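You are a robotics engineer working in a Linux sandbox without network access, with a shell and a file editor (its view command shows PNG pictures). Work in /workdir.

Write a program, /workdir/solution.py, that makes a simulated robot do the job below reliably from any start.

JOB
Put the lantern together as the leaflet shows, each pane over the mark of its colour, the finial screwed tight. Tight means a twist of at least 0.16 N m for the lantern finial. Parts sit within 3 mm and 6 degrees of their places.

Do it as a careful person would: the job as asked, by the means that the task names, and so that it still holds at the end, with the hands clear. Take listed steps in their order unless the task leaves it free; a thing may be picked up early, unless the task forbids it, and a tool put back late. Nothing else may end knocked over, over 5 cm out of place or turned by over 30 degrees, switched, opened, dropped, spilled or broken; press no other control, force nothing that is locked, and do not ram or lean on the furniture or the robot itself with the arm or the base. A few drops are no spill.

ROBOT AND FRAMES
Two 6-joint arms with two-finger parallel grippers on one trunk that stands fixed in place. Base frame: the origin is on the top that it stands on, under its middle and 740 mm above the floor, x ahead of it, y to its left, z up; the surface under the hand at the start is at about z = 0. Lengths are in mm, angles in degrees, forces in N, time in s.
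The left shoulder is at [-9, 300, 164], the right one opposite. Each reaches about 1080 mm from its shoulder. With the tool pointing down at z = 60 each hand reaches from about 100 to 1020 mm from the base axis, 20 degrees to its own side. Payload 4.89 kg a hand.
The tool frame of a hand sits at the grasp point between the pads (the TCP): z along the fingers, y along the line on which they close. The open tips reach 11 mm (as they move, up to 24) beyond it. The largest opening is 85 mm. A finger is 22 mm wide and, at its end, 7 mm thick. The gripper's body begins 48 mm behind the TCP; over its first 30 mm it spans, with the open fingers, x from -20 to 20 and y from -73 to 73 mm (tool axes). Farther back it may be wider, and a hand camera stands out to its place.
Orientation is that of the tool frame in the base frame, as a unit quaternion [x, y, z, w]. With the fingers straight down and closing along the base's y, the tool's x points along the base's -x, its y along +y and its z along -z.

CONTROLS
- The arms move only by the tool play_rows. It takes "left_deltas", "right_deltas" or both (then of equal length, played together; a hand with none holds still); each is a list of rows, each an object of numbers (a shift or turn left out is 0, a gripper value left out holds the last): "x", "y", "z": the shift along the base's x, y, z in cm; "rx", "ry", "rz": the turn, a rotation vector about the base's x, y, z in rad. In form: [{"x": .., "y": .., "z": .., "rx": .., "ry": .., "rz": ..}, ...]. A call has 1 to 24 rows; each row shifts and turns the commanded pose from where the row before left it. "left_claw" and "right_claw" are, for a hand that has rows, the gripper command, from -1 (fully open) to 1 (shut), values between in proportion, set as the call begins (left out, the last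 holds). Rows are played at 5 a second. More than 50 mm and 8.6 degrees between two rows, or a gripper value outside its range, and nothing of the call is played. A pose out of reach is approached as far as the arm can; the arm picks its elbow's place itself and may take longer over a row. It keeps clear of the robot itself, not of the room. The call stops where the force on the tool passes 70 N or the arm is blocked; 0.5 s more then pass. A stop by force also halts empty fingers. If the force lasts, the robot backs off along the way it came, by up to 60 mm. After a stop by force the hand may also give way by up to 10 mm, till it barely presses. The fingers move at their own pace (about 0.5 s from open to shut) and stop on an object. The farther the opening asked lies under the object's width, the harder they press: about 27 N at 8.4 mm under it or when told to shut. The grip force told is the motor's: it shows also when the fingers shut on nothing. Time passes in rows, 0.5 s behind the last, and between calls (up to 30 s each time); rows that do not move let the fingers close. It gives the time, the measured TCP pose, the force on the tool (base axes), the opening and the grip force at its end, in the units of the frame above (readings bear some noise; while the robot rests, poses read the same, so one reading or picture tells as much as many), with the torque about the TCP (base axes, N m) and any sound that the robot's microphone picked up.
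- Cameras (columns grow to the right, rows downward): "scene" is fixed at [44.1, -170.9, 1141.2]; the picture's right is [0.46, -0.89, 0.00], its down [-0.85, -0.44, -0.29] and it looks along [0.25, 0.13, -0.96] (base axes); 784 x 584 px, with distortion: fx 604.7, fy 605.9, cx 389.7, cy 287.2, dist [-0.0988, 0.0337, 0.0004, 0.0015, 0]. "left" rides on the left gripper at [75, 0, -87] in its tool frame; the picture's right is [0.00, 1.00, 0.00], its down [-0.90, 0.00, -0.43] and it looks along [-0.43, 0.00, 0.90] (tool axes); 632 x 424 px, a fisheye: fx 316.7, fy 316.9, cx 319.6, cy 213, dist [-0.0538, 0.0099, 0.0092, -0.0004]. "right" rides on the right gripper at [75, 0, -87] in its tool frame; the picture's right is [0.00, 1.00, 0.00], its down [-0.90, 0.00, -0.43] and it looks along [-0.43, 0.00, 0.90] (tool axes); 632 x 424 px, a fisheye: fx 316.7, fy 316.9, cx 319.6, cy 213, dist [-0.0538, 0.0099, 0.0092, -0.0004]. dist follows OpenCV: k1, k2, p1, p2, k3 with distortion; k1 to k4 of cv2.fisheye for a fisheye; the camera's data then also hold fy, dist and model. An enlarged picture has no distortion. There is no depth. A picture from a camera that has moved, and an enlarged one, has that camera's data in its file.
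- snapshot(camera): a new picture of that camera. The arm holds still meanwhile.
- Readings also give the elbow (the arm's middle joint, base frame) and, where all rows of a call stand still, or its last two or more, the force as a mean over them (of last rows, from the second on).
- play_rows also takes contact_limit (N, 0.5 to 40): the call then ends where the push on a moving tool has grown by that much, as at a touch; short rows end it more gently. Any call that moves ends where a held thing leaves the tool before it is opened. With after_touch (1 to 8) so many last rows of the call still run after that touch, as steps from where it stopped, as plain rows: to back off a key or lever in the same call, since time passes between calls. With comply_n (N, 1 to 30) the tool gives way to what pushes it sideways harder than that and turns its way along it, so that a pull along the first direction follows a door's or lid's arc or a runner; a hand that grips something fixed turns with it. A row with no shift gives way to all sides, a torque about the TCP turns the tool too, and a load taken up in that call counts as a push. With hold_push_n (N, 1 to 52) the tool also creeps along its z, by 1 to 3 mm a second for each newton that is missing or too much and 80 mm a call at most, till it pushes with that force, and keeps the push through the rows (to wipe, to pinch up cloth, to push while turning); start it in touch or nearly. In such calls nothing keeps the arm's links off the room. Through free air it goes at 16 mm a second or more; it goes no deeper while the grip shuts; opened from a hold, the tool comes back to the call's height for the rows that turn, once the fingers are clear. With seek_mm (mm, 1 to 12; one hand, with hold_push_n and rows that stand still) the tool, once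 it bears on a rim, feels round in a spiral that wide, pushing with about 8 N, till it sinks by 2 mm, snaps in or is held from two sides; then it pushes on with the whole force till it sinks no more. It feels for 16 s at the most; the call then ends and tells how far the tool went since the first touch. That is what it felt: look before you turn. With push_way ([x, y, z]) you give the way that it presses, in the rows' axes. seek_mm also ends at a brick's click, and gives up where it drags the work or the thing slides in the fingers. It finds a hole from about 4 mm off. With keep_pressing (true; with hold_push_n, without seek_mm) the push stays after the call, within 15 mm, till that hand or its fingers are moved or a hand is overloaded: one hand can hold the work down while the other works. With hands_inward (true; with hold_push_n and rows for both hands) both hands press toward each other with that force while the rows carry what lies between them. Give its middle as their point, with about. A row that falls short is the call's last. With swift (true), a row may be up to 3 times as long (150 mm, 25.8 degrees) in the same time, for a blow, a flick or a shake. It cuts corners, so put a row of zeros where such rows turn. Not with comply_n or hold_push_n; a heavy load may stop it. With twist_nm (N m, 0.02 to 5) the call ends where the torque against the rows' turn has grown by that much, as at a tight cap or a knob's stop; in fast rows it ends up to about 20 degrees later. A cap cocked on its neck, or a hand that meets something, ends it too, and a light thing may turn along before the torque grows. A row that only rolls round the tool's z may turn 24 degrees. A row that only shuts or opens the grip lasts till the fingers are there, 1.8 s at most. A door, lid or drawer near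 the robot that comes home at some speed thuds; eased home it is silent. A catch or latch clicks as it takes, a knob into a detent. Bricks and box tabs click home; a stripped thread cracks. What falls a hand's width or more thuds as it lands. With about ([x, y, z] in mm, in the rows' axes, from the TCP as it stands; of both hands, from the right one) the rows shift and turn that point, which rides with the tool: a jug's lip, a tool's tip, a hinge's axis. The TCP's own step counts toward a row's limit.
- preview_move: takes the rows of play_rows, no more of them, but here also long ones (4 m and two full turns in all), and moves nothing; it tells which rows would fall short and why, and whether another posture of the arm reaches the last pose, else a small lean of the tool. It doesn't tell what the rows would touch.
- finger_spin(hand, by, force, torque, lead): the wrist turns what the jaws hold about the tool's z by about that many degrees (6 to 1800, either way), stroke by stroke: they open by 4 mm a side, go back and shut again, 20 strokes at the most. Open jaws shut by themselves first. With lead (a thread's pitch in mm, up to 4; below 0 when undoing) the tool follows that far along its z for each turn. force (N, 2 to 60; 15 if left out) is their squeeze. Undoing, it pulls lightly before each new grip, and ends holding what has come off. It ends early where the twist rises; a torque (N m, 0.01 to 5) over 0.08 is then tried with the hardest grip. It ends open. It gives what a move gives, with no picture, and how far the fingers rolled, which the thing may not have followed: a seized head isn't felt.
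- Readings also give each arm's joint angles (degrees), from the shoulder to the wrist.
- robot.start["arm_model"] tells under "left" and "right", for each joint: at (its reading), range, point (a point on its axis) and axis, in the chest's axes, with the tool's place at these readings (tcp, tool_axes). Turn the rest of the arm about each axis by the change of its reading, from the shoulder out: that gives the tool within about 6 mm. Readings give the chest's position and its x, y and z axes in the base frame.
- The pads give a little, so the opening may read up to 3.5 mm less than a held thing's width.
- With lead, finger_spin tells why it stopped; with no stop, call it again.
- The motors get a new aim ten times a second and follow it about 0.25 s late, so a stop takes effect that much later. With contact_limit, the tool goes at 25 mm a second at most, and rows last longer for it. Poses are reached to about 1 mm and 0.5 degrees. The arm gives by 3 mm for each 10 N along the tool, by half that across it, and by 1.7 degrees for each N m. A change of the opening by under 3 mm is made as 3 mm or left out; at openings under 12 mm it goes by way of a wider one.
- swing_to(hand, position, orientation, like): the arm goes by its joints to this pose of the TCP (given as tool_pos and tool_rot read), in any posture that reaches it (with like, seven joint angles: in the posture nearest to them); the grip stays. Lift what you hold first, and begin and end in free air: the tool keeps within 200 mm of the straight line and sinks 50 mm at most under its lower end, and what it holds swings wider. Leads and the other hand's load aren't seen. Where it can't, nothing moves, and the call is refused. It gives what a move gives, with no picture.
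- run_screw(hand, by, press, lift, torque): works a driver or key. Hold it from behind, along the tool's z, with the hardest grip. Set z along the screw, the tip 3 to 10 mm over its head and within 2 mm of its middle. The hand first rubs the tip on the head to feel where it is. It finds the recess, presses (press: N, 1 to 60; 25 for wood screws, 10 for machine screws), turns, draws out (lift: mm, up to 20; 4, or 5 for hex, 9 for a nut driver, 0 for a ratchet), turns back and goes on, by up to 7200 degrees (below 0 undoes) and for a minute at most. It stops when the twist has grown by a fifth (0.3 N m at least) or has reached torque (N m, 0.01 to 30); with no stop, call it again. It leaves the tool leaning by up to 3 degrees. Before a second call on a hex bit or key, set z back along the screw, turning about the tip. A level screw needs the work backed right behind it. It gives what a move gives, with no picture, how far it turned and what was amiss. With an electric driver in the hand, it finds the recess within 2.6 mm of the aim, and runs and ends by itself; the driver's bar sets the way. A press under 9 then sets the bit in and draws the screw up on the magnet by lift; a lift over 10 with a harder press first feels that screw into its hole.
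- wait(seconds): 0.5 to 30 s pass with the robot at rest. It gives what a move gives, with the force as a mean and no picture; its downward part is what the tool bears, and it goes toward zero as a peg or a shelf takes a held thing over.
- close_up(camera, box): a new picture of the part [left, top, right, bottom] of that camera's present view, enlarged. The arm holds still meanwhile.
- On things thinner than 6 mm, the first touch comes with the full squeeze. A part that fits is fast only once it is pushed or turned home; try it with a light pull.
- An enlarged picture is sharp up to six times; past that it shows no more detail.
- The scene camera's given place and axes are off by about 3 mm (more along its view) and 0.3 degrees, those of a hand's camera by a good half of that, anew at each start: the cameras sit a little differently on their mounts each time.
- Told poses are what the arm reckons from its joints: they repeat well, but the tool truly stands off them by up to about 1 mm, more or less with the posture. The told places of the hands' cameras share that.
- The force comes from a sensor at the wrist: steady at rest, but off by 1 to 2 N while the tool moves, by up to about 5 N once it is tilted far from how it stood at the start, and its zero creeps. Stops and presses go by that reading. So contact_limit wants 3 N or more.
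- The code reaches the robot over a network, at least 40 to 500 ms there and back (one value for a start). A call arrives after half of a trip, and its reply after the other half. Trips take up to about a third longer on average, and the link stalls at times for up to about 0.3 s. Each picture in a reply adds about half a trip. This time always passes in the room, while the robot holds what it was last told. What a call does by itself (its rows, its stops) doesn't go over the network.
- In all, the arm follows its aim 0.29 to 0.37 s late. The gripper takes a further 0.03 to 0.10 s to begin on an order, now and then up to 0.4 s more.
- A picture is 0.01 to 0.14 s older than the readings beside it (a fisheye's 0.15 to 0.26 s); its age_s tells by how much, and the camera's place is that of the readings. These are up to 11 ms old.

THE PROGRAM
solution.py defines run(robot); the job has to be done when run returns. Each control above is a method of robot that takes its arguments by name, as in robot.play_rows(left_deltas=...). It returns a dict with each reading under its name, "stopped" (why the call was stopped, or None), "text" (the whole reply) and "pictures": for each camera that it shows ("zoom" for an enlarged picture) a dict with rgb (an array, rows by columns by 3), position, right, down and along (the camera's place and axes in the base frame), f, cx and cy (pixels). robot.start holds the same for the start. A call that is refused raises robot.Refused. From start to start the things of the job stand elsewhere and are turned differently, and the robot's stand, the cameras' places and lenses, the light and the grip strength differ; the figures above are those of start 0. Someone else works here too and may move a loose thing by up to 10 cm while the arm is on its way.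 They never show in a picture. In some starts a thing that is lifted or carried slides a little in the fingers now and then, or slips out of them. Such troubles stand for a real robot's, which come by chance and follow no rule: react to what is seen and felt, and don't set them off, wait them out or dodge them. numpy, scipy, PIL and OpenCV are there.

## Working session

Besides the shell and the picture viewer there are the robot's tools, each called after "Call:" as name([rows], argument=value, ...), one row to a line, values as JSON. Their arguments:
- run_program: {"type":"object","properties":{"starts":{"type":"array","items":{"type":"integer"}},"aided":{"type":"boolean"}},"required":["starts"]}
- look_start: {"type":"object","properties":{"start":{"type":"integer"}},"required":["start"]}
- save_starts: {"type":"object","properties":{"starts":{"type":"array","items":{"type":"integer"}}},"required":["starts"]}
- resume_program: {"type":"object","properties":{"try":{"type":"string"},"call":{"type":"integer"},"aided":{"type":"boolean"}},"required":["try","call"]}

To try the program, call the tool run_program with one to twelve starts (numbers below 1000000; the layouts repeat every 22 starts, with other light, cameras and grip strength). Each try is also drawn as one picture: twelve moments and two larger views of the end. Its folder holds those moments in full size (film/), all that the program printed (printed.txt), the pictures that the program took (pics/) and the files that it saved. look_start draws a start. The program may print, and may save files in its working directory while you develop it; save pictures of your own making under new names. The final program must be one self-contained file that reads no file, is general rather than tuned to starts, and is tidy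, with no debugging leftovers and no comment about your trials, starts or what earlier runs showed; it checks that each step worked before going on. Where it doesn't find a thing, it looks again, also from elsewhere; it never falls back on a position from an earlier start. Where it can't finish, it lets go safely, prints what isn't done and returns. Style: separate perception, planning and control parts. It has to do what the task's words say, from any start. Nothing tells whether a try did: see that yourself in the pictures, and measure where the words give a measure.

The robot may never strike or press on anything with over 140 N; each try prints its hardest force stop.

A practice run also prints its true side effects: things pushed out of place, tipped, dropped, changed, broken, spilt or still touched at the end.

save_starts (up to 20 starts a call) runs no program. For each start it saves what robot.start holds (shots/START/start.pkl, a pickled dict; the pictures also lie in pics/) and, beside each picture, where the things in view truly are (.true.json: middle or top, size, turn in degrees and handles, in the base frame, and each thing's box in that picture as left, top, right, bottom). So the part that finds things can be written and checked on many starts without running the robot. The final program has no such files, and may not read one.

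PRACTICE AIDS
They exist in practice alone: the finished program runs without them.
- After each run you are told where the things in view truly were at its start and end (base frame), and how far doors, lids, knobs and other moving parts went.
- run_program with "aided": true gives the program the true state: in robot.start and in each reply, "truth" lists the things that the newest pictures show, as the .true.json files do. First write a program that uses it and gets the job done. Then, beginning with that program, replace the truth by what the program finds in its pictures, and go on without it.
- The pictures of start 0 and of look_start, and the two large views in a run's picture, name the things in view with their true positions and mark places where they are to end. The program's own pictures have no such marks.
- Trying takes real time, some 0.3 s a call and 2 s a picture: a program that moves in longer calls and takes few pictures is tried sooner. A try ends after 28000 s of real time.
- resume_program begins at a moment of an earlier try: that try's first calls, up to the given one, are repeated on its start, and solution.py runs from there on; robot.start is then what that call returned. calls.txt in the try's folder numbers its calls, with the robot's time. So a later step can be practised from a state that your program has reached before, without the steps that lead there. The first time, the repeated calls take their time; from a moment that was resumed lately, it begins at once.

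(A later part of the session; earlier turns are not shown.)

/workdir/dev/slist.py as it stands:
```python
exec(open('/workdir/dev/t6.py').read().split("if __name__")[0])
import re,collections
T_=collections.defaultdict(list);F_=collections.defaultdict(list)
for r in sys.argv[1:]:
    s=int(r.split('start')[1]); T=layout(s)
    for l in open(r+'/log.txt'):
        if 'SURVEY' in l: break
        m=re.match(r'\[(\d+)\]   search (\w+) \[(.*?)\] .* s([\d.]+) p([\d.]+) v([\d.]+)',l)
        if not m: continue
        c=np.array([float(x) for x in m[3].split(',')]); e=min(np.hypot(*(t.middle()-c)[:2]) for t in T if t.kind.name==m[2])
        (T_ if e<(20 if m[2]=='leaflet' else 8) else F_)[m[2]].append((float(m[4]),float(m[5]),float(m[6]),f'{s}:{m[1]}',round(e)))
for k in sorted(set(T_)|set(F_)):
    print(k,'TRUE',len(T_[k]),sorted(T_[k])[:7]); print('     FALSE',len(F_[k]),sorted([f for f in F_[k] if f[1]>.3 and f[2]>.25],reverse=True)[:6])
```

Call:
run_program(starts=[177,181,183,184,186,188], aided=true)

```text
start 177: the program ran to its end; ended at 1348 s after 424 calls; force stops 0; side effects: none; picture: runs/032_start177/film.png
truly, at the start (base frame, mm): lantern frame middle [188.0, -96.0, 58.0], turned 95.0 degrees; lantern pane middle [202.0, -342.0, 58.0], turned -8.0 degrees; lantern pane middle [189.0, 106.0, 58.0], turned 3.0 degrees; lantern roof middle [272.0, 370.0, 61.0], turned 97.0 degrees; lantern pane middle [191.0, 58.0, 58.0], turned 3.0 degrees; lantern pane middle [208.0, -295.0, 58.0], turned -8.0 degrees; lantern candle middle [309.0, -133.0, 36.0], turned -14.0 degrees; lantern pane middle [186.0, 154.0, 58.0], turned 3.0 degrees; lantern pane middle [196.0, -390.0, 58.0], turned -8.0 degrees; lantern pane middle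 [184.0, 202.0, 58.0], turned 3.0 degrees; candle cup middle [328.0, -290.0, 15.0], turned -146.0 degrees; lantern pane middle [189.0, -437.0, 58.0], turned -8.0 degrees; lantern finial middle [326.0, -610.0, 13.0], turned 41.0 degrees; leaflet middle [549.0, -13.0, 133.0], turned -102.0 degrees
truly, at the end (base frame, mm): lantern frame middle [188.0, -95.0, 58.0], turned 95.0 degrees; lantern pane middle [126.0, -101.0, 70.0], turned -85.0 degrees; lantern pane middle [141.0, -55.0, 70.0], turned 50.0 degrees; lantern roof middle [188.0, -95.0, 168.0], turned 96.0 degrees; lantern pane middle [250.0, -90.0, 70.0], turned -85.0 degrees; lantern pane middle [148.0, -143.0, 70.0], turned -41.0 degrees; lantern candle middle [188.0, -96.0, 65.0], turned -44.0 degrees; lantern pane middle [184.0, -34.0, 70.0], turned 5.0 degrees; lantern pane middle [236.0, -135.0, 70.0], turned 50.0 degrees; lantern pane middle [228.0, -49.0, 70.0], turned -40.0 degrees; candle cup middle [188.0, -95.0, 39.0], turned -172.0 degrees; lantern dome middle [188.0, -95.0, 199.0], turned -159.0 degrees; lantern pane middle [193.0, -157.0, 70.0], turned 5.0 degrees; lantern finial middle [188.0, -95.0, 235.0], turned -100.0 degrees

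start 181: the program ran to its end; ended at 1371 s after 439 calls; force stops 0; side effects: none; picture: runs/032_start181/film.png
truly, at the start (base frame, mm): lantern frame middle [287.0, 85.0, 58.0], turned -95.0 degrees; lantern pane middle [340.0, -95.0, 58.0], turned -11.0 degrees; lantern pane middle [205.0, 276.0, 58.0], turned -10.0 degrees; lantern roof middle [363.0, 527.0, 61.0], turned -8.0 degrees; lantern pane middle [196.0, 229.0, 58.0], turned -10.0 degrees; lantern pane middle [349.0, -47.0, 58.0], turned -11.0 degrees; lantern candle middle [198.0, -367.0, 36.0], turned 54.0 degrees; lantern pane middle [213.0, 323.0, 58.0], turned -10.0 degrees; lantern pane middle [331.0, -142.0, 58.0], turned -11.0 degrees; lantern pane middle [222.0, 370.0, 58.0], turned -10.0 degrees; candle cup middle [519.0, -87.0, 15.0], turned -39.0 degrees; lantern dome middle [300.0, -390.0, 17.0], turned -73.0 degrees; lantern pane middle [323.0, -189.0, 58.0], turned -11.0 degrees; lantern finial middle [115.0, -183.0, 13.0], turned 64.0 degrees; leaflet middle [607.0, 186.0, 133.0], turned -82.0 degrees; pane holder middle [336.0, -118.0, 14.0], turned -101.0 degrees
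truly, at the end (base frame, mm): lantern frame middle [287.0, 85.0, 58.0], turned -94.0 degrees; lantern pane middle [348.0, 80.0, 70.0], turned -94.0 degrees; lantern pane middle [246.0, 131.0, 70.0], turned 41.0 degrees; lantern roof middle [287.0, 85.0, 168.0], turned -50.0 degrees; lantern pane middle [225.0, 88.0, 70.0], turned -94.0 degrees; lantern pane middle [240.0, 43.0, 70.0], turned -49.0 degrees; lantern candle middle [286.0, 84.0, 65.0], turned 112.0 degrees; lantern pane middle [292.0, 146.0, 70.0], turned -4.0 degrees; lantern pane middle [327.0, 37.0, 70.0], turned 41.0 degrees; lantern pane middle [333.0, 124.0, 70.0], turned -49.0 degrees; candle cup middle [287.0, 85.0, 39.0], turned -14.0 degrees; lantern dome middle [287.0, 84.0, 199.0], turned -62.0 degrees; lantern pane middle [282.0, 22.0, 70.0], turned -4.0 degrees; lantern finial middle [287.0, 85.0, 235.0], turned 156.0 degrees; leaflet middle [607.0, 186.0, 133.0], turned -82.0 degrees

start 183: the program ran to its end; ended at 1618 s after 490 calls; force stops 0; side effects: none; picture: runs/032_start183/film.png
truly, at the start (base frame, mm): lantern frame middle [243.0, 174.0, 58.0], turned -86.0 degrees; lantern pane middle [280.0, 3.0, 58.0], turned -3.0 degrees; lantern pane middle [187.0, 360.0, 58.0], turned -16.0 degrees; lantern roof middle [193.0, 654.0, 61.0], turned 84.0 degrees; lantern pane middle [174.0, 313.0, 58.0], turned -16.0 degrees; lantern pane middle [282.0, 51.0, 58.0], turned -3.0 degrees; lantern candle middle [324.0, -238.0, 36.0], turned 141.0 degrees; lantern pane middle [200.0, 406.0, 58.0], turned -16.0 degrees; lantern pane middle [278.0, -45.0, 58.0], turned -3.0 degrees; lantern pane middle [213.0, 452.0, 58.0], turned -16.0 degrees;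 candle cup middle [489.0, -9.0, 15.0], turned -163.0 degrees; lantern dome middle [416.0, -206.0, 17.0], turned 170.0 degrees; lantern pane middle [275.0, -93.0, 58.0], turned -3.0 degrees; lantern finial middle [85.0, -2.0, 13.0], turned -136.0 degrees; pane holder middle [194.0, 383.0, 14.0], turned -106.0 degrees; pane holder middle [279.0, -21.0, 14.0], turned -93.0 degrees
truly, at the end (base frame, mm): lantern frame middle [242.0, 174.0, 58.0], turned -85.0 degrees; lantern pane middle [304.0, 179.0, 70.0], turned -85.0 degrees; lantern pane middle [289.0, 134.0, 70.0], turned -130.0 degrees; lantern roof middle [243.0, 175.0, 168.0], turned -40.0 degrees; lantern pane middle [180.0, 170.0, 70.0], turned -85.0 degrees; lantern pane middle [203.0, 127.0, 70.0], turned -40.0 degrees; lantern candle middle [242.0, 174.0, 65.0], turned -165.0 degrees; lantern pane middle [236.0, 237.0, 70.0], turned -175.0 degrees; lantern pane middle [195.0, 214.0, 70.0], turned 50.0 degrees; lantern pane middle [282.0, 221.0, 70.0], turned -40.0 degrees; candle cup middle [242.0, 174.0, 39.0], turned -126.0 degrees; lantern dome middle [243.0, 174.0, 199.0], turned -139.0 degrees; lantern pane middle [248.0, 112.0, 70.0], turned 5.0 degrees; lantern finial middle [85.0, -2.0, 13.0], turned -136.0 degrees; leaflet middle [530.0, 323.0, 133.0], turned -93.0 degrees
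blue pane: it slipped out of the fingers
finial: no way to fit it is known
finial: no way to fit it is known
finial: no way to fit it is known
finial: no way to fit it is known
finial: no way to fit it is known
finial: no way to fit it is known
finial: no way to fit it is known
finial: no way to fit it is known
finial: no way to fit it is known
finial: no way to fit it is known
finial: no way to fit it is known
finial: no way to fit it is known
Stopped: the finial could not be fitted. Not done: finial.

start 184: the program ran to its end; ended at 1371 s after 384 calls; force stops 0; side effects: none; picture: runs/032_start184/film.png
truly, at the start (base frame, mm): lantern frame middle [280.0, -78.0, 58.0], turned 82.0 degrees; lantern pane middle [275.0, -251.0, 58.0], turned 0.0 degrees; lantern pane middle [267.0, 178.0, 58.0], turned -15.0 degrees; lantern roof middle [423.0, 419.0, 61.0], turned -126.0 degrees; lantern pane middle [254.0, 132.0, 58.0], turned -15.0 degrees; lantern pane middle [275.0, -203.0, 58.0], turned 0.0 degrees; lantern candle middle [384.0, -209.0, 36.0], turned 134.0 degrees; lantern pane middle [279.0, 224.0, 58.0], turned -15.0 degrees; lantern pane middle [275.0, -299.0, 58.0], turned 0.0 degrees; lantern pane middle [291.0, 271.0, 58.0], turned -15.0 degrees; candle cup middle [129.0, -306.0, 15.0], turned 25.0 degrees; lantern dome middle [479.0, -443.0, 17.0], turned -113.0 degrees; lantern pane middle [275.0, -347.0, 58.0], turned 0.0 degrees; lantern finial middle [309.0, -515.0, 13.0], turned 100.0 degrees; leaflet middle [610.0, 26.0, 133.0], turned -99.0 degrees; pane holder middle [273.0, 201.0, 14.0], turned -105.0 degrees
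truly, at the end (base frame, mm): lantern frame middle [280.0, -78.0, 58.0], turned 82.0 degrees; lantern pane middle [219.0, -70.0, 70.0], turned 82.0 degrees; lantern pane middle [242.0, -29.0, 70.0], turned 37.0 degrees; lantern roof middle [280.0, -79.0, 168.0], turned 127.0 degrees; lantern pane middle [341.0, -86.0, 70.0], turned 82.0 degrees; lantern pane middle [329.0, -40.0, 70.0], turned -53.0 degrees; lantern pane middle [288.0, -17.0, 70.0], turned -8.0 degrees; lantern pane middle [317.0, -127.0, 70.0], turned 37.0 degrees; lantern dome middle [280.0, -79.0, 199.0], turned -16.0 degrees; lantern pane middle [272.0, -140.0, 70.0], turned -8.0 degrees; lantern finial middle [280.0, -79.0, 235.0], turned 154.0 degrees; pane holder middle [275.0, -275.0, 14.0], turned -90.0 degrees
roof: the fingers did not close on it
roof: it is not where it was

start 186: the program ran to its end; ended at 1203 s after 381 calls; force stops 0; side effects: none; picture: runs/032_start186/film.png
truly, at the start (base frame, mm): lantern frame middle [218.0, 208.0, 58.0], turned 55.0 degrees; lantern pane middle [224.0, -7.0, 58.0], turned -6.0 degrees; lantern pane middle [275.0, 401.0, 58.0], turned 0.0 degrees; lantern roof middle [200.0, 649.0, 61.0], turned 7.0 degrees; lantern pane middle [275.0, 353.0, 58.0], turned 0.0 degrees; lantern pane middle [229.0, 40.0, 58.0], turned -6.0 degrees; lantern candle middle [510.0, -313.0, 36.0], turned 9.0 degrees; lantern pane middle [275.0, 449.0, 58.0], turned 0.0 degrees; lantern pane middle [219.0, -55.0, 58.0], turned -6.0 degrees; lantern pane middle [275.0, 497.0, 58.0], turned 0.0 degrees; candle cup middle [499.0, -39.0, 15.0], turned 178.0 degrees; lantern dome middle [417.0, -226.0, 17.0], turned -39.0 degrees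; lantern pane middle [215.0, -103.0, 58.0], turned -6.0 degrees; lantern finial middle [412.0, 8.0, 13.0], turned -43.0 degrees; pane holder middle [275.0, 425.0, 14.0], turned -90.0 degrees; pane holder middle [222.0, -31.0, 14.0], turned -96.0 degrees
truly, at the end (base frame, mm): lantern frame middle [226.0, 192.0, 58.0], turned 60.0 degrees; lantern pane middle [279.0, 161.0, 70.0], turned 60.0 degrees; lantern pane middle [211.0, 251.0, 70.0], turned 15.0 degrees; lantern roof middle [226.0, 192.0, 168.0], turned -75.0 degrees; lantern pane middle [173.0, 223.0, 70.0], turned 60.0 degrees; lantern pane middle [286.0, 208.0, 70.0], turned -75.0 degrees; lantern candle middle [226.0, 192.0, 65.0], turned 72.0 degrees; lantern pane middle [258.0, 246.0, 70.0], turned -30.0 degrees; lantern pane middle [242.0, 132.0, 70.0], turned 15.0 degrees; lantern pane middle [167.0, 177.0, 70.0], turned -75.0 degrees; candle cup middle [226.0, 192.0, 39.0], turned -151.0 degrees; lantern dome middle [226.0, 191.0, 199.0], turned 17.0 degrees; lantern pane middle [195.0, 138.0, 70.0], turned -30.0 degrees; lantern finial middle [226.0, 192.0, 235.0], turned 108.0 degrees; leaflet middle [578.0, 296.0, 133.0], turned -104.0 degrees; pane holder middle [275.0, 425.0, 14.0], turned -90.0 degrees

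start 188: the program crashed; ended at 352 s after 164 calls; force stops 0; side effects: none; picture: runs/032_start188/film.png
truly, at the start (base frame, mm): lantern frame middle [235.0, -156.0, 58.0], turned 13.0 degrees; lantern pane middle [279.0, -352.0, 58.0], turned 37.0 degrees; lantern pane middle [136.0, 53.0, 58.0], turned 20.0 degrees; lantern roof middle [270.0, 374.0, 61.0], turned -117.0 degrees; lantern pane middle [152.0, 8.0, 58.0], turned 20.0 degrees; lantern pane middle [250.0, -314.0, 58.0], turned 37.0 degrees; lantern candle middle [75.0, -671.0, 36.0], turned 6.0 degrees; lantern pane middle [119.0, 98.0, 58.0], turned 20.0 degrees; lantern pane middle [308.0, -391.0, 58.0], turned 37.0 degrees; lantern pane middle [103.0, 143.0, 58.0], turned 20.0 degrees; candle cup middle [496.0, -605.0, 15.0], turned -154.0 degrees; lantern dome middle [412.0, -527.0, 17.0], turned -66.0 degrees; lantern pane middle [337.0, -429.0, 58.0], turned 37.0 degrees; lantern finial middle [144.0, -582.0, 13.0], turned -28.0 degrees; leaflet middle [509.0, -173.0, 133.0], turned -84.0 degrees; pane holder middle [293.0, -371.0, 14.0], turned -53.0 degrees
truly, at the end (base frame, mm): lantern frame middle [235.0, -156.0, 58.0], turned 13.0 degrees; lantern pane middle [136.0, 53.0, 58.0], turned 20.0 degrees; lantern roof middle [270.0, 374.0, 61.0], turned -117.0 degrees; lantern pane middle [152.0, 8.0, 58.0], turned 20.0 degrees; lantern candle middle [75.0, -671.0, 36.0], turned 6.0 degrees; lantern pane middle [119.0, 98.0, 58.0], turned 20.0 degrees; lantern pane middle [308.0, -391.0, 58.0], turned 37.0 degrees; lantern pane middle [103.0, 143.0, 58.0], turned 20.0 degrees; candle cup middle [496.0, -605.0, 15.0], turned -154.0 degrees; lantern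 dome middle [412.0, -527.0, 17.0], turned -66.0 degrees; lantern pane middle [337.0, -429.0, 58.0], turned 37.0 degrees; lantern finial middle [144.0, -582.0, 13.0], turned -28.0 degrees; pane holder middle [293.0, -371.0, 14.0], turned -53.0 degrees
ut = inner(*a, **k)
  File "solution.py", line 1688, in _fetch
    self.scout.locate(side, thing.carrier or thing)
    ~~~~~~~~~~~~~~~~~^^^^^^^^^^^^^^^^^^^^^^^^^^^^^^
  File "solution.py", line 1583, in locate
    if any(self._sight(hand, thing) for hand in itertools.islice(looks, 6)):
       ~~~^^^^^^^^^^^^^^^^^^^^^^^^^^^^^^^^^^^^^^^^^^^^^^^^^^^^^^^^^^^^^^^^^
  File "solution.py", line 1583, in <genexpr>
    if any(self._sight(hand, thing) for hand in itertools.islice(looks, 6)):
           ~~~~~~~~~~~^^^^^^^^^^^^^
  File "solution.py", line 1566, in _sight
    fit = self.eyes.discover([self.eyes.wide(side)], thing.kind, self.room.group(thing))
                              ~~~~~~~~~~~~~~^^^^^^
  File "solution.py", line 736, in wide
    self.greys.setdefault(side, table_grey(picture))
                                ~~~~~~~~~~^^^^^^^^^
  File "solution.py", line 714, in table_grey
    return np.median(colours[saturation <= np.percentile(saturation, 60)], axis=0)
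                                           ~~~~~~~~~~~~~^^^^^^^^^^^^^^^^
    return _quantile_unchecked(
        a, q, axis, out, overwrite_input, method, keepdims, weights)
    return _ureduce(a,
                    func=_quantile_ureduce_func,
    ...<5 lines>...
                    overwrite_input=overwrite_input,
                    method=method)
    r = func(a, **kwargs)
    result = _quantile(arr,
                       quantiles=q,
    ...<2 lines>...
                       out=out,
                       weights=wgt)
    slices_having_nans = np.isnan(arr[-1, ...])
                                  ~~~^^^^^^^^^
IndexError: index -1 is out of bounds for axis 0 with size 0
```

```bash
cd /workdir && ls runs | tail -7 && python3 dev/rev.py runs/032_* | cut -c1-190 | awk '!/PICK none/ || !seen[$0]++' | head -120
```

```text
031_start54
032_start177
032_start181
032_start183
032_start184
032_start186
032_start188
===== runs/032_start177 [424] END t=2419
[70] survey done; bad searches 12
[133]   sink h15.8 red pane
[190]   sink h95.7 yellow pane
[198]   sink h4.3 yellow pane
[201]   confirm d[0.3, 0.1, 3.5] yellow pane [147.6, -142.5, 72.9] yaw-40.5 lean2.2 s0.99 p1.00 v0.74 m119 GOOD pic201 err[-0.4, 0.5, 2.9] T(yaw-41 tilt0)
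[285]   sink h28.3 blue pane
[331]   in_hand d[-0.3, 1.3, -7.4, 0.2, -0.2, 1.0] roof [186.3, -95.8, 230.7] yaw50.8 lean0.3 s0.76 p0.93 v0.78 m377 GOOD pic331 err[-0.7, 1.2, -0.3] T(yaw96 tilt0)
[349]   in_hand d[-1.2, -1.3, 4.9, 0.0, 0.0, -0.1] dome [431.0, -339.0, 91.5] yaw179.9 lean0.3 s0.81 p1.00 v0.95 m137 GOOD pic349 err[-0.0, 1.0, 4.5] T(yaw136 tilt1)
[353]   sink h4.9 dome
[357]   measure dome [430.0, -339.6, 17.3] yaw-0.7 lean0.0 s0.80 p0.96 v1.00 m119 GOOD pic357 err[0.0, 2.4, 0.3] T(yaw136 tilt0)
[365]   in_hand d[-1.7, 0.9, 2.8, -0.2, 0.7, -0.0] dome [185.4, -93.8, 271.9] yaw49.5 lean0.6 s0.73 p0.97 v0.94 m98 GOOD pic365 err[-2.6, -0.8, 2.9] T(yaw-160 tilt0)
[369]   sink h48.8 dome
[370]   in_hand d[-1.0, 1.1, 2.1, -0.4, 1.1, 0.0] dome [189.1, -93.2, 247.0] yaw50.1 lean0.5 s0.76 p0.97 v0.94 m106 GOOD pic370 err[-1.9, -0.2, 2.0] T(yaw-159 tilt0)
[374]   sink h48.2 dome
[381]   sink h2.3 dome
[395]   in_hand d[0.7, -1.1, -9.5, -0.5, 0.3, 0.0] finial [428.9, -339.2, 80.3] yaw-179.9 lean0.5 s0.47 p0.92 v0.92 m17 bad pic395 err[-2.1, 0.8, -8.7] T(yaw7 tilt0)
[410]   in_hand d[1.1, 0.9, 0.1, -0.5, -0.3, -0.0] finial [188.1, -92.4, 305.4] yaw35.1 lean0.9 s0.49 p0.80 v0.76 m17 bad pic410 err[0.1, 1.6, -0.6] T(yaw54 tilt1)
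[415]   sink h2.3 finial
[70]cup:l [91]candle:l [111]red:l [136]red:l [157]yellow:l [177]yellow:l [203]green:l [223]green:r40~ [242]green:l [264]blue:r [292]blue:l15 [314]roof:r [338]dome:r40~ [355]dome:r [384]finia
===== runs/032_start181 [439] END t=2387
[131] survey done; bad searches 36
[211]   sink h91.7 red pane
[218]   sink h32.8 red pane
[388]   in_hand d[0.2, 0.1, 0.1, -0.3, -0.2, -0.0] dome [285.8, 84.8, 269.4] yaw-48.7 lean0.5 s0.68 p0.96 v0.97 m85 GOOD pic388 err[-1.2, 1.8, 0.4] T(yaw-62 tilt0)
[409]   in_hand d[2.8, -0.1, -0.1, -0.2, -0.4, 0.1] finial [490.6, -162.4, 89.8] yaw-59.8 lean0.5 s0.88 p0.95 v0.99 m105 GOOD pic409 err[1.6, -3.4, -1.2] T(yaw121 tilt1)
[131]cup:r [150]candle:l [172]red:l [194]red:r [225]yellow:r [248]yellow:r [269]green:r [290]green:r [310]blue:r [333]blue:r [353]roof:l [377]dome:l [397]finial:r40~ [414]finial:r
===== runs/032_start183 [490] END t=2460
[64] survey done; bad searches 6
[74]   in_hand d[0.4, -1.1, -0.3, -0.0, -0.8, -0.0] cup [242.1, 175.9, 151.7] yaw140.0 lean0.6 s0.95 p1.00 v0.93 m195 GOOD pic74 err[-0.9, 1.9, -1.3] T(yaw-127 tilt1)
[171]   sink h22.7 yellow pane
[213]   sink h9.6 yellow pane
[234]   sink h7.8 green pane
[272]   STOP play_rows stopped in row 6 (left hand): the held thing left the tool; the commanded pose is now the measured one None
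[272]   !slide Setback it slipped out of the fingers
[272]   !_fetch Setback it slipped out of the fingers
[289]   sink h95.9 blue pane
[293]   sink h96.2 blue pane
[297]   sink h95.8 blue pane
[301]   sink h96.5 blue pane
[305]   sink h96.0 blue pane
[310]   sink h72.2 blue pane
[317]   sink h14.3 blue pane
[364]   in_hand d[-1.1, -0.4, -3.7, -0.1, -0.1, 0.3] roof [240.3, 173.7, 233.9] yaw5.1 lean0.0 s0.76 p0.79 v0.79 m331 GOOD pic364 err[-0.7, -0.3, -0.1] T(yaw-40 tilt0)
[390] PICK none
[395]   measure finial [89.5, 9.2, 13.0] yaw-1.4 lean90.0 s0.35 p0.56 v0.69 m-5 bad pic395 err[4.5, 11.2, 0.0] T(yaw-136 tilt90)
[401]   !_fetch Setback no way to fit it is known
[401] PICK none
[407]   !_fetch Setback no way to fit it is known
[407] PICK none
[413]   measure finial [95.1, 5.5, 13.0] yaw58.8 lean90.0 s0.19 p0.06 v0.66 m-7 bad pic413 err[10.1, 7.5, 0.0] T(yaw-136 tilt90)
[417]   !_fetch Setback no way to fit it is known
[417] PICK none
[423]   !_fetch Setback no way to fit it is known
[423] PICK none
[429]   measure finial [95.0, 5.7, 13.0] yaw58.7 lean90.0 s0.22 p0.06 v0.66 m-6 bad pic429 err[10.0, 7.7, -0.0] T(yaw-136 tilt90)
[433]   !_fetch Setback no way to fit it is known
[433] PICK none
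[439]   !_fetch Setback no way to fit it is known
[439] PICK none
[445]   measure finial [95.5, 5.0, 13.0] yaw56.8 lean90.0 s0.19 p0.06 v0.66 m-7 bad pic445 err[10.5, 7.0, -0.0] T(yaw-136 tilt90)
[449]   !_fetch Setback no way to fit it is known
[449] PICK none
[455]   !_fetch Setback no way to fit it is known
[455] PICK none
[461]   measure finial [95.6, 4.7, 13.0] yaw55.9 lean90.0 s0.18 p0.06 v0.65 m-7 bad pic461 err[10.6, 6.7, 0.0] T(yaw-136 tilt90)
[465]   !_fetch Setback no way to fit it is known
[465] PICK none
[471]   !_fetch Setback no way to fit it is known
[471] PICK none
[477]   measure finial [95.8, 5.2, 13.0] yaw52.8 lean90.0 s0.24 p0.12 v0.65 m-6 bad pic477 err[10.8, 7.2, -0.0] T(yaw-136 tilt90)
[481]   !_fetch Setback no way to fit it is known
[481] PICK none
[487]   !_fetch Setback no way to fit it is known
[64]cup:r [82]candle:r [104]red:l [127]red:r [150]yellow:l [178]yellow:l30~ [194]yellow:l [216]green:l [237]green:r15 [261]blue:l [272]blue:r15 [329]blue:l [350]roof:l [371]dome:l
===== runs/032_start184 [384] END t=2221
[63] survey done; bad searches 7
[296]   !_fetch Setback the fingers did not close on it
[298]   measure roof [412.1, 422.6, 60.5] yaw7.6 lean0.0 s0.07 p0.28 v0.94 m-168 bad pic298 err[89.1, 6.6, -0.5] T(yaw-126 tilt0)
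[300]   !_fetch Setback it is not where it was
[63]cup:l15~ [80]cup:l [99]candle:r [120]red:r [141]red:r [162]yellow:r [183]yellow:l [206]green:l [226]green:l [246]blue:l [266]blue:l [286]roof:l [296]roof:l [300]roof:l [322]dome:r [344]f
===== runs/032_start186 [381] END t=2001
[65] survey done; bad searches 7
[188]   sink h5.1 yellow pane
[351]   in_hand d[1.8, 0.8, -1.6, -0.1, -0.2, 0.1] finial [371.1, -60.9, 88.8] yaw-59.6 lean0.6 s0.91 p0.97 v0.95 m108 GOOD pic351 err[2.1, -1.9, -0.2] T(yaw126 tilt0)
[80]cup:r [99]candle:r [120]red:l [143]red:r [166]yellow:l [191]yellow:l [211]green:r [232]green:l15 [253]blue:l [274]blue:r [295]roof:l [318]dome:l [340]finial:r40~ [356]finial:l
===== runs/032_start188 [163]   measure cup [76.2, -673.2, 18.0] yaw151.5 lean90.0 s0.33 p1.00 v1.00 m-1
[157] survey done; bad searches 48
[160]   measure cup [79.0, -673.7, 18.0] yaw78.6 lean90.0 s0.55 p0.99 v1.00 m46 GOOD pic160 err[-417.0, -68.7, 3.0] T(yaw-154 tilt0)
[160]   !_fetch Setback it is not where it was
[163]   measure cup [76.2, -673.2, 18.0] yaw151.5 lean90.0 s0.33 p1.00 v1.00 m-11 bad pic163 err[-419.8, -68.2, 3.0] T(yaw-154 tilt0)
[157]cup:r45 [160]cup:r105
```

```bash
cd /workdir && sed -n '/^\[111\] PICK/,/^\[136\] PICK/p' runs/032_start177/log.txt | grep -v " slot " | cut -c1-180; echo; sed -n '/^\[177\] PICK/,/^\[203\] PICK/p' runs/032_start177/log.txt | grep -v " slot " | cut -c1-180;  echo; sed -n '/^\[261\] PICK/,/^\[329\] PICK/p' runs/032_start183/log.txt | cut -c1-180
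```

```text
[111] PICK red pane left at [190.0, 58.0, 57.0] tilt0 cost-9 q[50.0, -7.0, 134.0, 127.0, 90.0, 53.0] t=375
[114]   measure rack [186.6, 130.3, 13.8] yaw-177.2 lean0.0 s0.95 p1.00 v0.78 m588 GOOD pic114 err[-1.4, 0.3, -0.2] T(yaw-87 tilt0)
[118]     feel left touched=False off[0.5, -0.1, 0.4] F[-0.4, 1.2, 0.6]
[119]   grip 0 -> 4.0
[120]   slide off[-1.0, 0.3, -0.4] 0.11
[120] PUT final=True [249.0, -90.0, 24.0] lean0 cost0 q[55.0, 14.0, 110.0, 123.0, 90.0, -30.0]
[123]   measure frame [187.6, -95.3, 58.0] yaw94.9 lean0.0 s0.96 p1.00 v0.86 m455 GOOD pic123 err[-0.4, 0.7, -0.0] T(yaw95 tilt0)
[124]   slide off[-0.2, -0.7, -0.3] 0.54
[125]     feel left touched=False off[-0.2, 0.4, 0.5] F[-0.7, 1.0, 0.4]
[130]     feel left touched=True off[-0.2, 0.7, 25.6] F[-0.7, 1.8, 0.3]
[131]     feel left touched=True off[-0.2, -0.1, 20.4] F[-0.3, 2.0, 0.8]
[132]     feel left touched=True off[0.0, 0.2, 18.5] F[-0.4, 1.9, 0.3]
[133]     feel left touched=True off[0.1, 0.0, 18.8] F[-0.5, 0.9, -0.9]
[133]   sink h15.8 red pane
[134]   grip 13.0 -> 12.9
[135]   slide off[-0.0, 0.4, -0.3] 0.31
[136]   confirm d[-0.2, -0.0, -0.5] red pane [249.2, -90.1, 69.0] yaw-85.1 lean0.1 s1.00 p1.00 v0.37 m62 GOOD pic136 err[-0.8, -0.1, -1.0] T(yaw-85 tilt0)
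[136] PICK red pane left at [202.0, -341.0, 57.0] tilt0 cost-1 q[69.0, 43.0, 65.0, 109.0, 90.0, 62.0] t=504

[177] PICK yellow pane left at [208.0, -294.0, 57.0] tilt0 cost-4 q[68.0, 37.0, 76.0, 113.0, 90.0, 60.0] t=725
[179]   measure rack [198.4, -365.5, 13.2] yaw-7.5 lean0.0 s0.95 p1.00 v0.80 m597 GOOD pic179 err[-0.6, 0.5, -0.8] T(yaw-98 tilt0)
[180]   slide off[-0.2, 0.9, 0.1] 0.37
[182]     feel left touched=False off[0.1, 0.6, -0.5] F[0.2, 1.3, 1.7]
[183]   grip 0 -> 4.0
[184] PUT final=True [148.0, -143.0, 24.0] lean0 cost1 q[67.0, 17.0, 105.0, 122.0, 90.0, 27.0]
[186]   measure frame [187.3, -95.2, 58.0] yaw94.8 lean0.0 s0.97 p1.00 v0.78 m451 GOOD pic186 err[-0.7, 0.8, -0.0] T(yaw95 tilt0)
[187]   slide off[-0.1, -0.5, -0.3] 0.22
[188]     feel left touched=False off[-0.2, 0.8, -0.3] F[-0.5, 1.0, 0.2]
[189]     feel left touched=True off[-0.3, 0.6, 98.7] F[0.3, 0.7, 0.8]
[190]     feel left touched=True off[0.0, 0.0, 98.7] F[0.0, 0.4, 0.7]
[190]   sink h95.7 yellow pane
[192]     feel left touched=False off[-0.1, 0.2, -0.3] F[-0.6, 0.1, -0.7]
[197]     feel left touched=True off[-0.2, 0.5, 7.4] F[-4.8, 4.0, 1.3]
[198]     feel left touched=True off[0.0, -0.1, 7.3] F[-5.3, 4.4, 2.2]
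[198]   sink h4.3 yellow pane
[199]   grip 13.0 -> 12.9
[200]   slide off[1.8, -0.4, 0.1] 0.06
[201]   confirm d[0.3, 0.1, 3.5] yellow pane [147.6, -142.5, 72.9] yaw-40.5 lean2.2 s0.99 p1.00 v0.74 m119 GOOD pic201 err[-0.4, 0.5, 2.9] T(yaw-41 tilt0)
[203]   confirm d[0.4, 0.1, -0.2] yellow pane [147.7, -142.5, 69.3] yaw-40.6 lean0.3 s0.90 p1.00 v0.57 m103 GOOD pic203 err[-0.3, 0.5, -0.7] T(yaw-41 tilt0)
[203] PICK green pane left at [185.0, 155.0, 57.0] tilt0 cost-8 q[38.0, -24.0, 145.0, 121.0, 90.0, 40.0] t=842

[261] PICK blue pane left at [277.0, -45.0, 57.0] tilt0 cost-9 q[50.0, 11.0, 116.0, 126.0, 90.0, 47.0] t=1147
[267]   measure rack [278.2, -21.1, 13.2] yaw177.2 lean0.0 s0.97 p1.00 v0.96 m727 GOOD pic267 err[-0.8, -0.1, -0.8] T(yaw-93 tilt0)
[267]     slot red pane [275.2, 53.9, 56.6] yaw177.2 lean3.5 s0.13 p0.00 v0.79 m-17 bad pic267 err[28.2, -58.1, -13.4] T(yaw5 tilt0)
[267]     slot red pane [279.6, -0.8, 56.5] yaw177.1 lean4.6 s0.19 p0.00 v0.77 m-10 bad pic267 err[1.6, 44.2, -1.5] T(yaw-3 tilt0)
[267]     slot blue pane [277.1, -45.1, 56.6] yaw177.2 lean0.1 s0.81 p1.00 v0.88 m17 GOOD pic267 err[-0.9, -0.1, -1.4] T(yaw-3 tilt0)
[267]     slot red pane [274.8, -88.9, 56.5] yaw177.1 lean5.1 s0.24 p0.00 v0.77 m-8 bad pic267 err[-3.2, -43.9, -1.5] T(yaw-3 tilt0)
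[268]   slide off[-0.8, 0.2, -0.0] 0.07
[270]     feel left touched=False off[-0.5, -0.0, -0.4] F[-0.7, 1.5, 1.4]
[271]   grip 0 -> 4.0
[272]   STOP play_rows stopped in row 6 (left hand): the held thing left the tool; the commanded pose is now the measured one None
[272]   !slide Setback it slipped out of the fingers
[272]   !_fetch Setback it slipped out of the fingers
[272] PICK blue pane right at [186.0, 361.0, 57.0] tilt15 cost9 q[66.0, 45.0, 63.0, 106.0, 75.0, -98.0] t=1181
[278]   measure rack [192.2, 384.2, 13.4] yaw164.3 lean0.0 s0.97 p1.00 v0.98 m777 GOOD pic278 err[-1.8, 1.2, -0.6] T(yaw-106 tilt0)
[278]     slot red pane [201.9, 456.5, 56.9] yaw164.3 lean0.2 s0.08 p0.00 v0.78 m-21 bad pic278 err[14.9, 96.5, -1.1] T(yaw-16 tilt0)
[278]     slot red pane [202.7, 404.0, 56.9] yaw164.2 lean2.7 s0.19 p0.00 v0.77 m-12 bad pic278 err[15.7, 44.0, -1.1] T(yaw-16 tilt0)
[278]     slot blue pane [186.0, 361.1, 56.9] yaw164.1 lean0.0 s0.73 p1.00 v0.88 m16 GOOD pic278 err[-1.0, 1.1, -1.1] T(yaw-16 tilt0)
[278]     slot red pane [165.7, 320.3, 56.8] yaw164.3 lean3.8 s0.24 p0.00 v0.77 m-9 bad pic278 err[-21.3, -39.7, -1.2] T(yaw-16 tilt0)
[281]     feel right touched=False off[-0.2, 0.2, -0.4] F[0.3, -1.5, 0.0]
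[282]   grip 0 -> 4.0
[283] PUT final=True [290.0, 135.0, 24.0] lean0 cost12 q[55.0, 16.0, 112.0, 143.0, 91.0, 5.0]
[285]   measure frame [241.9, 175.4, 57.9] yaw95.0 lean0.0 s0.99 p1.00 v0.53 m302 GOOD pic285 err[-0.1, 1.4, -0.1] T(yaw-85 tilt0)
[286]   slide off[-0.4, -0.3, 0.2] 0.30
[287]     feel right touched=False off[0.4, 0.4, 0.1] F[1.2, -1.2, -0.1]
[288]     feel right touched=True off[-0.1, 0.3, 98.9] F[1.1, -1.2, 1.0]
[289]     feel right touched=True off[-0.1, -0.1, 98.9] F[0.9, -1.2, 0.8]
[289]   sink h95.9 blue pane
[291]     feel right touched=False off[0.2, -0.1, -0.5] F[0.8, -0.7, -0.5]
[292]     feel right touched=True off[0.3, 0.2, 99.2] F[1.0, -0.8, 0.8]
[293]     feel right touched=True off[-0.1, -0.1, 99.2] F[1.0, -0.7, 0.5]
[293]   sink h96.2 blue pane
[295]     feel right touched=False off[-0.2, 0.0, -0.4] F[1.4, -1.0, -0.3]
[296]     feel right touched=True off[0.4, 0.0, 98.9] F[1.6, -1.4, 1.0]
[297]     feel right touched=True off[0.0, -0.1, 98.8] F[1.6, -1.1, 1.0]
[297]   sink h95.8 blue pane
[299]     feel right touched=False off[0.0, 0.6, -0.2] F[0.7, -1.1, -0.4]
[300]     feel right touched=True off[0.0, 0.7, 99.5] F[1.1, -1.1, 0.4]
[301]     feel right touched=True off[-0.1, 0.0, 99.5] F[1.0, -1.1, 0.6]
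[301]   sink h96.5 blue pane
[303]     feel right touched=False off[0.1, -0.0, 0.0] F[1.2, -0.8, -0.4]
[304]     feel right touched=True off[0.3, 0.3, 99.0] F[1.0, -0.7, 0.7]
[305]     feel right touched=True off[-0.1, 0.0, 99.0] F[1.1, -0.7, 0.9]
[305]   sink h96.0 blue pane
[307]     feel right touched=False off[0.3, -0.7, -0.3] F[1.1, -0.8, -0.5]
[309]     feel right touched=True off[0.0, -1.2, 76.4] F[-0.7, -2.8, -0.4]
[310]     feel right touched=True off[0.4, 0.2, 75.2] F[1.0, -0.2, 0.6]
[310]   sink h72.2 blue pane
[311]   slide off[-0.3, -0.2, 0.4] 0.50
[312]     feel right touched=False off[-1.0, -0.6, -0.1] F[-2.3, -6.7, 0.0]
[316]     feel right touched=True off[0.4, -0.2, 18.6] F[2.2, -4.6, -0.8]
[317]     feel right touched=True off[0.2, 0.0, 17.3] F[2.2, -5.0, -1.9]
[317]   sink h14.3 blue pane
[318]   grip 13.0 -> 12.8
[319]   slide off[-1.6, 1.0, 0.5] 0.53
[320]   confirm d[-0.3, 0.2, -0.0] blue pane [289.1, 135.7, 69.4] yaw50.0 lean0.3 s1.00 p1.00 v0.31 m59 GOOD pic320 err[0.1, 1.7, -0.6] T(yaw-130 tilt0)
[323]   measure rack [278.3, -19.6, 13.1] yaw177.3 lean0.0 s0.95 p1.00 v1.00 m730 GOOD pic323 err[-0.7, 1.4, -0.9] T(yaw-93 tilt0)
[323]     slot yellow pane [272.1, 52.9, 56.6] yaw177.3 lean0.2 s0.17 p0.11 v0.79 m-14 bad pic323 err[24.1, -59.1, -13.4] T(yaw5 tilt0)
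[323]     slot red pane [270.9, 5.0, 56.7] yaw177.3 lean0.3 s0.24 p0.00 v0.78 m-9 bad pic323 err[-7.1, 51.0, -1.3] T(yaw-3 tilt0)
[323]     slot blue pane [277.5, -44.2, 56.5] yaw177.4 lean0.5 s0.87 p1.00 v0.78 m23 GOOD pic323 err[-0.5, 1.8, -1.5] T(yaw-3 tilt0)
[323]     slot red pane [267.1, -86.9, 56.4] yaw177.3 lean5.7 s0.66 p0.00 v0.76 m13 bad pic323 err[-10.9, -40.9, -1.6] T(yaw-3 tilt0)
[326]   measure rack [277.7, -19.7, 13.0] yaw177.3 lean0.0 s0.97 p1.00 v0.93 m707 GOOD pic326 err[-1.3, 1.3, -1.0] T(yaw-93 tilt0)
[326]     slot red pane [288.9, 48.5, 56.4] yaw177.3 lean4.0 s0.27 p0.00 v0.77 m-7 bad pic326 err[40.9, -63.5, -13.6] T(yaw5 tilt0)
[326]     slot red pane [287.4, 6.2, 56.5] yaw177.6 lean2.7 s0.35 p0.00 v0.89 m-2 bad pic326 err[9.4, 52.2, -1.5] T(yaw-3 tilt0)
[326]     slot blue pane [277.3, -44.2, 56.5] yaw177.5 lean0.3 s0.86 p0.73 v0.78 m24 GOOD pic326 err[-0.7, 1.8, -1.5] T(yaw-3 tilt0)
[326]     slot red pane [267.4, -87.5, 56.3] yaw177.3 lean4.8 s0.04 p0.00 v0.78 m-20 bad pic326 err[-10.6, -41.5, -1.7] T(yaw-3 tilt0)
[329]   measure rack [278.1, -19.6, 13.1] yaw177.3 lean0.0 s0.95 p1.00 v0.91 m670 GOOD pic329 err[-0.9, 1.4, -0.9] T(yaw-93 tilt0)
[329]     slot yellow pane [290.9, 48.8, 56.5] yaw177.3 lean4.0 s0.16 p0.02 v0.56 m-10 bad pic329 err[42.9, -63.2, -13.5] T(yaw5 tilt0)
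[329]     slot red pane [288.6, 6.5, 56.5] yaw177.2 lean3.3 s0.35 p0.00 v0.78 m-3 bad pic329 err[10.6, 52.5, -1.5] T(yaw-3 tilt0)
[329]     slot blue pane [277.3, -44.0, 56.5] yaw177.3 lean0.4 s0.81 p0.71 v0.77 m20 GOOD pic329 err[-0.7, 2.0, -1.5] T(yaw-3 tilt0)
[329]     slot red pane [276.5, -90.4, 56.6] yaw176.8 lean0.9 s0.48 p0.00 v0.76 m4 bad pic329 err[-1.5, -44.4, -1.4] T(yaw-3 tilt0)
[329] PICK blue pane left at [277.0, -44.0, 57.0] tilt0 cost-10 q[50.0, 11.0, 116.0, 126.0, 90.0, 47.0] t=1426
```

```bash
cd /workdir && grep -v " slot " runs/032_start188/log.txt | sed 's/ err.*//' | cut -c1-130 | awk '{k=$3; if ($0 ~ /bad/) c[k]++; if ($0 !~ /bad/ || $0 ~ /s0\.[4-9]/) print} END {for (k in c) print k, c[k]}'; python3 dev/slist.py runs/032_*
```

```text
[6]   search leaflet [508.1, -170.9, 132.5] yaw-84.3 lean0.0 s1.00 p0.69 v0.70 m531 GOOD pic6
[7]   search roof [266.1, 375.1, 61.1] yaw17.9 lean0.0 s0.79 p0.94 v0.95 m683 GOOD pic7
[8]   search frame [230.6, -154.6, 58.0] yaw12.9 lean0.0 s0.96 p1.00 v0.79 m553 GOOD pic8
[10]   search rack [292.4, -369.9, 14.1] yaw37.1 lean0.0 s0.74 p0.69 v1.00 m533 GOOD pic10
[11]   search rack [125.1, 77.7, 13.9] yaw20.1 lean0.0 s0.81 p0.83 v0.44 m317 GOOD pic11
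[18]   search rack [124.1, 76.2, 14.1] yaw20.1 lean0.0 s0.77 p0.97 v1.00 m504 GOOD pic18
[20]   measure frame [231.7, -155.4, 58.1] yaw12.8 lean0.0 s0.98 p1.00 v0.98 m568 GOOD pic20
[24]   measure frame [236.1, -156.3, 58.1] yaw12.8 lean0.0 s0.97 p1.00 v1.00 m472 GOOD pic24
[26]   measure frame [234.4, -153.3, 58.1] yaw12.9 lean0.0 s0.99 p1.00 v1.00 m592 GOOD pic26
[26] calibration [-0.47, 1.24, 1.24, -0.15, -0.01, 0.01] [233.9, -155.8, -0.0]
[29]   measure frame [235.2, -153.5, 58.2] yaw12.9 lean0.0 s0.97 p1.00 v0.98 m567 GOOD pic29
[32]   measure frame [236.7, -157.0, 58.4] yaw12.9 lean0.0 s0.97 p1.00 v1.00 m455 GOOD pic32
[35]   measure frame [237.3, -154.4, 58.6] yaw12.9 lean0.0 s0.97 p1.00 v0.98 m569 GOOD pic35
[35] calibration [-1.74, 0.09, 1.88, -0.05, 0.01, 0.02] [235.8, -155.2, 0.1]
[37]   measure rack [294.4, -371.2, 13.9] yaw37.2 lean0.0 s0.86 p1.00 v0.69 m423 GOOD pic37
[40]   measure rack [294.2, -371.3, 13.7] yaw37.2 lean0.0 s0.95 p1.00 v0.72 m533 GOOD pic40
[42]   search rack [126.5, 76.0, 13.5] yaw20.1 lean0.0 s0.84 p1.00 v0.75 m447 GOOD pic42
[42]   measure rack [126.5, 76.0, 13.5] yaw20.1 lean0.0 s0.84 p1.00 v0.75 m447 GOOD pic42
[45]   measure rack [126.4, 76.0, 13.4] yaw20.1 lean0.0 s0.94 p1.00 v0.75 m550 GOOD pic45
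[47]   measure roof [269.2, 374.1, 61.2] yaw17.9 lean0.0 s0.88 p1.00 v0.94 m612 GOOD pic47
[50]   search dome [413.0, -527.3, 17.0] yaw-0.2 lean0.0 s0.67 p0.96 v0.83 m72 GOOD pic50
[51]   search candle [403.6, -11.3, 12.9] yaw95.0 lean90.0 s0.63 p0.96 v0.35 m27 GOOD pic51
[54]   search finial [145.0, -582.3, 12.8] yaw-14.4 lean90.0 s0.61 p0.95 v1.00 m79 GOOD pic54
[57]   search cup [73.0, -673.0, 18.0] yaw-5.6 lean90.0 s0.78 p1.00 v0.65 m158 GOOD pic57
[61]   search candle [75.0, -672.1, 33.0] yaw0.3 lean0.0 s0.85 p1.00 v0.77 m229 GOOD pic61
[62]   search candle [410.0, -10.4, 13.0] yaw-79.5 lean90.0 s0.79 p0.00 v0.09 m3 bad pic62
[63]   search candle [418.7, -113.1, 13.0] yaw89.6 lean90.0 s0.54 p0.00 v0.07 m1 bad pic63
[72]   search candle [73.6, -672.8, 33.2] yaw-0.0 lean0.0 s0.90 p1.00 v0.73 m229 GOOD pic72
[78]   search candle [74.2, -671.0, 33.2] yaw4.2 lean0.0 s0.88 p1.00 v0.72 m103 GOOD pic78
[79]   search candle [467.6, -378.3, 13.0] yaw6.0 lean90.0 s0.55 p1.00 v0.43 m36 GOOD pic79
[84]   search candle [74.9, -671.2, 33.1] yaw-2.2 lean0.0 s0.89 p1.00 v0.77 m120 GOOD pic84
[85]   search candle [439.5, -358.5, 13.0] yaw99.3 lean90.0 s0.46 p0.74 v0.20 m4 bad pic85
[86]   search candle [419.3, -253.0, 13.0] yaw-59.6 lean90.0 s0.47 p0.70 v0.52 m12 bad pic86
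[89]   search candle [463.4, -379.1, 13.0] yaw6.7 lean90.0 s0.45 p0.98 v0.53 m9 bad pic89
[90]   search candle [436.4, -267.1, 13.0] yaw-88.3 lean90.0 s0.43 p0.00 v0.07 m0 bad pic90
[91]   search candle [431.8, -181.0, 13.0] yaw108.2 lean90.0 s0.62 p0.00 v0.07 m1 bad pic91
[95]   search candle [73.2, -671.2, 33.0] yaw0.5 lean0.0 s0.86 p1.00 v0.73 m117 GOOD pic95
[97]   search candle [106.1, 187.2, 13.0] yaw120.2 lean90.0 s0.70 p0.95 v0.37 m60 GOOD pic97
[100]   search candle [411.9, -2.3, 13.0] yaw-76.1 lean90.0 s0.68 p0.00 v0.07 m1 bad pic100
[106]   search candle [237.6, 338.2, 13.0] yaw19.4 lean90.0 s0.69 p0.00 v0.12 m3 bad pic106
[112]   search candle [154.3, 0.0, 13.0] yaw-160.1 lean90.0 s0.61 p0.00 v0.38 m4 bad pic112
[113]   search candle [154.1, -0.1, 13.0] yaw-160.0 lean90.0 s0.74 p0.00 v0.30 m5 bad pic113
[117]   search candle [407.0, -6.2, 13.0] yaw-84.2 lean90.0 s0.85 p0.00 v0.41 m9 bad pic117
[118]   search candle [424.0, -173.9, 13.0] yaw95.8 lean90.0 s0.79 p0.00 v0.36 m10 bad pic118
[119]   search candle [411.2, -47.8, 13.0] yaw-84.2 lean90.0 s0.82 p0.00 v0.41 m8 bad pic119
[122]   search candle [404.3, -9.1, 13.0] yaw-84.2 lean90.0 s0.71 p0.78 v0.43 m49 GOOD pic122
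[123]   search candle [420.4, -172.6, 13.1] yaw96.0 lean90.0 s0.72 p1.00 v0.43 m97 GOOD pic123
[124]   search candle [405.9, -25.7, 13.0] yaw95.8 lean90.0 s0.66 p0.94 v0.44 m54 GOOD pic124
[128]   search candle [405.6, -7.0, 13.0] yaw-84.1 lean90.0 s0.58 p0.00 v0.44 m6 bad pic128
[129]   search candle [432.9, -274.7, 13.0] yaw-84.0 lean90.0 s0.66 p0.00 v0.39 m10 bad pic129
[130]   search candle [407.2, -22.2, 13.0] yaw-84.1 lean90.0 s0.64 p0.00 v0.39 m7 bad pic130
[145]   search candle [405.2, -0.2, 13.0] yaw-84.1 lean90.0 s0.47 p0.00 v0.58 m4 bad pic145
[146]   search candle [431.2, -50.7, 13.0] yaw-48.4 lean90.0 s0.70 p0.00 v0.06 m2 bad pic146
[151]   search candle [-100.5, 513.6, 13.0] yaw89.9 lean90.0 s0.41 p1.00 v1.00 m4 bad pic151
[157] SURVEY leaflet [508.0, -171.0]; roof [269.0, 374.0]; frame [236.0, -155.0]; rack [294.0, -371.0]; green pane [338.0, -429.0]
[157] PICK cup right at [73.0, -673.0, 18.0] tilt45 cost26 q[-77.0, 7.0, 149.0, 138.0, 132.0, 115.0] t=472
[160]   search cup [79.0, -673.7, 18.0] yaw78.6 lean90.0 s0.55 p0.99 v1.00 m46 GOOD pic160
[160]   measure cup [79.0, -673.7, 18.0] yaw78.6 lean90.0 s0.55 p0.99 v1.00 m46 GOOD pic160
[160]   !_fetch Setback it is not where it was
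[160] PICK cup right at [79.0, -674.0, 18.0] tilt105 cost7 q[-114.0, -11.0, 149.0, 124.0, 93.0, -12.0] t=506
candle 43
cup 4
rack 3
candle TRUE 10 [(0.8, 1.0, 1.0, '184:54', 3), (0.81, 1.0, 1.0, '186:57', 3), (0.83, 1.0, 1.0, '177:59', 2), (0.85, 1.0, 0.77, '188:61', 1), (0.86, 1.0, 0.73, '188:95', 2), (0.88, 1.0, 0.72, '188:78', 1), (0.89, 0.98, 1.0, '181:118', 1)]
     FALSE 49 [(0.72, 1.0, 0.43, '188:123', 606), (0.71, 0.78, 0.43, '188:122', 739), (0.7, 0.95, 0.37, '188:97', 859), (0.66, 0.94, 0.44, '188:124', 725), (0.63, 0.96, 0.35, '188:51', 737), (0.55, 1.0, 0.43, '188:79', 490)]
cup TRUE 5 [(0.64, 1.0, 1.0, '186:65', 1), (0.73, 1.0, 1.0, '183:64', 3), (0.82, 0.99, 1.0, '181:131', 1), (0.85, 0.99, 1.0, '177:62', 2), (0.86, 0.99, 1.0, '184:63', 0)]
     FALSE 19 [(0.78, 1.0, 0.65, '188:57', 428), (0.62, 1.0, 0.48, '183:60', 434), (0.54, 1.0, 0.45, '186:60', 355), (0.51, 0.94, 0.49, '186:59', 453), (0.48, 1.0, 0.41, '181:121', 330), (0.44, 0.84, 1.0, '181:127', 926)]
dome TRUE 6 [(0.59, 1.0, 1.0, '186:56', 1), (0.62, 0.97, 1.0, '183:55', 2), (0.63, 0.96, 1.0, '184:53', 1), (0.65, 0.98, 1.0, '181:117', 2), (0.67, 0.96, 0.83, '188:50', 1), (0.74, 0.92, 0.84, '177:69', 2)]
     FALSE 0 []
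finial TRUE 7 [(0.47, 0.91, 1.0, '177:66', 3), (0.52, 0.98, 1.0, '184:55', 2), (0.55, 0.98, 0.9, '177:70', 3), (0.61, 0.95, 1.0, '188:54', 1), (0.64, 0.88, 1.0, '186:58', 1), (0.65, 0.82, 0.63, '181:119', 0), (0.8, 1.0, 0.99, '183:57', 1)]
     FALSE 2 [(0.32, 1.0, 0.28, '177:61', 909)]
frame TRUE 27 [(0.32, 0.83, 1.0, '181:67', 4), (0.33, 0.79, 0.97, '181:55', 2), (0.34, 1.0, 0.99, '181:62', 3), (0.34, 1.0, 1.0, '181:52', 4), (0.35, 1.0, 1.0, '181:60', 3), (0.36, 0.79, 0.97, '181:57', 1), (0.36, 0.84, 1.0, '181:65', 5)]
     FALSE 2 []
leaflet TRUE 6 [(0.83, 0.75, 0.96, '181:6', 2), (0.99, 0.66, 0.97, '177:6', 3), (0.99, 0.71, 0.92, '184:6', 1), (1.0, 0.69, 0.7, '188:6', 2), (1.0, 0.72, 1.0, '183:6', 2), (1.0, 0.73, 1.0, '186:6', 5)]
     FALSE 0 []
rack TRUE 22 [(0.44, 0.64, 1.0, '181:32', 7), (0.56, 0.9, 0.82, '181:41', 1), (0.6, 0.99, 0.95, '181:48', 6), (0.64, 0.47, 1.0, '184:12', 2), (0.66, 0.92, 1.0, '181:9', 2), (0.67, 0.8, 1.0, '177:22', 2), (0.69, 0.75, 1.0, '177:23', 1)]
     FALSE 30 [(0.51, 0.82, 1.0, '181:23', 9), (0.31, 0.41, 1.0, '183:10', 89), (0.3, 0.73, 1.0, '181:15', 8), (0.28, 0.66, 0.88, '184:9', 143), (0.28, 0.66, 0.88, '184:11', 143), (0.27, 0.36, 0.95, '188:13', 117)]
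roof TRUE 12 [(0.24, 0.97, 0.71, '177:7', 4), (0.45, 1.0, 0.95, '177:19', 2), (0.64, 0.69, 0.7, '186:53', 1), (0.71, 0.89, 0.9, '177:20', 3), (0.75, 0.96, 0.94, '183:17', 3), (0.76, 0.94, 0.95, '186:19', 6), (0.78, 0.66, 0.95, '183:52', 1)]
     FALSE 3 [(0.3, 0.75, 0.93, '186:7', 10), (0.26, 0.67, 0.95, '183:7', 493), (0.25, 0.54, 0.94, '186:8', 450)]
```

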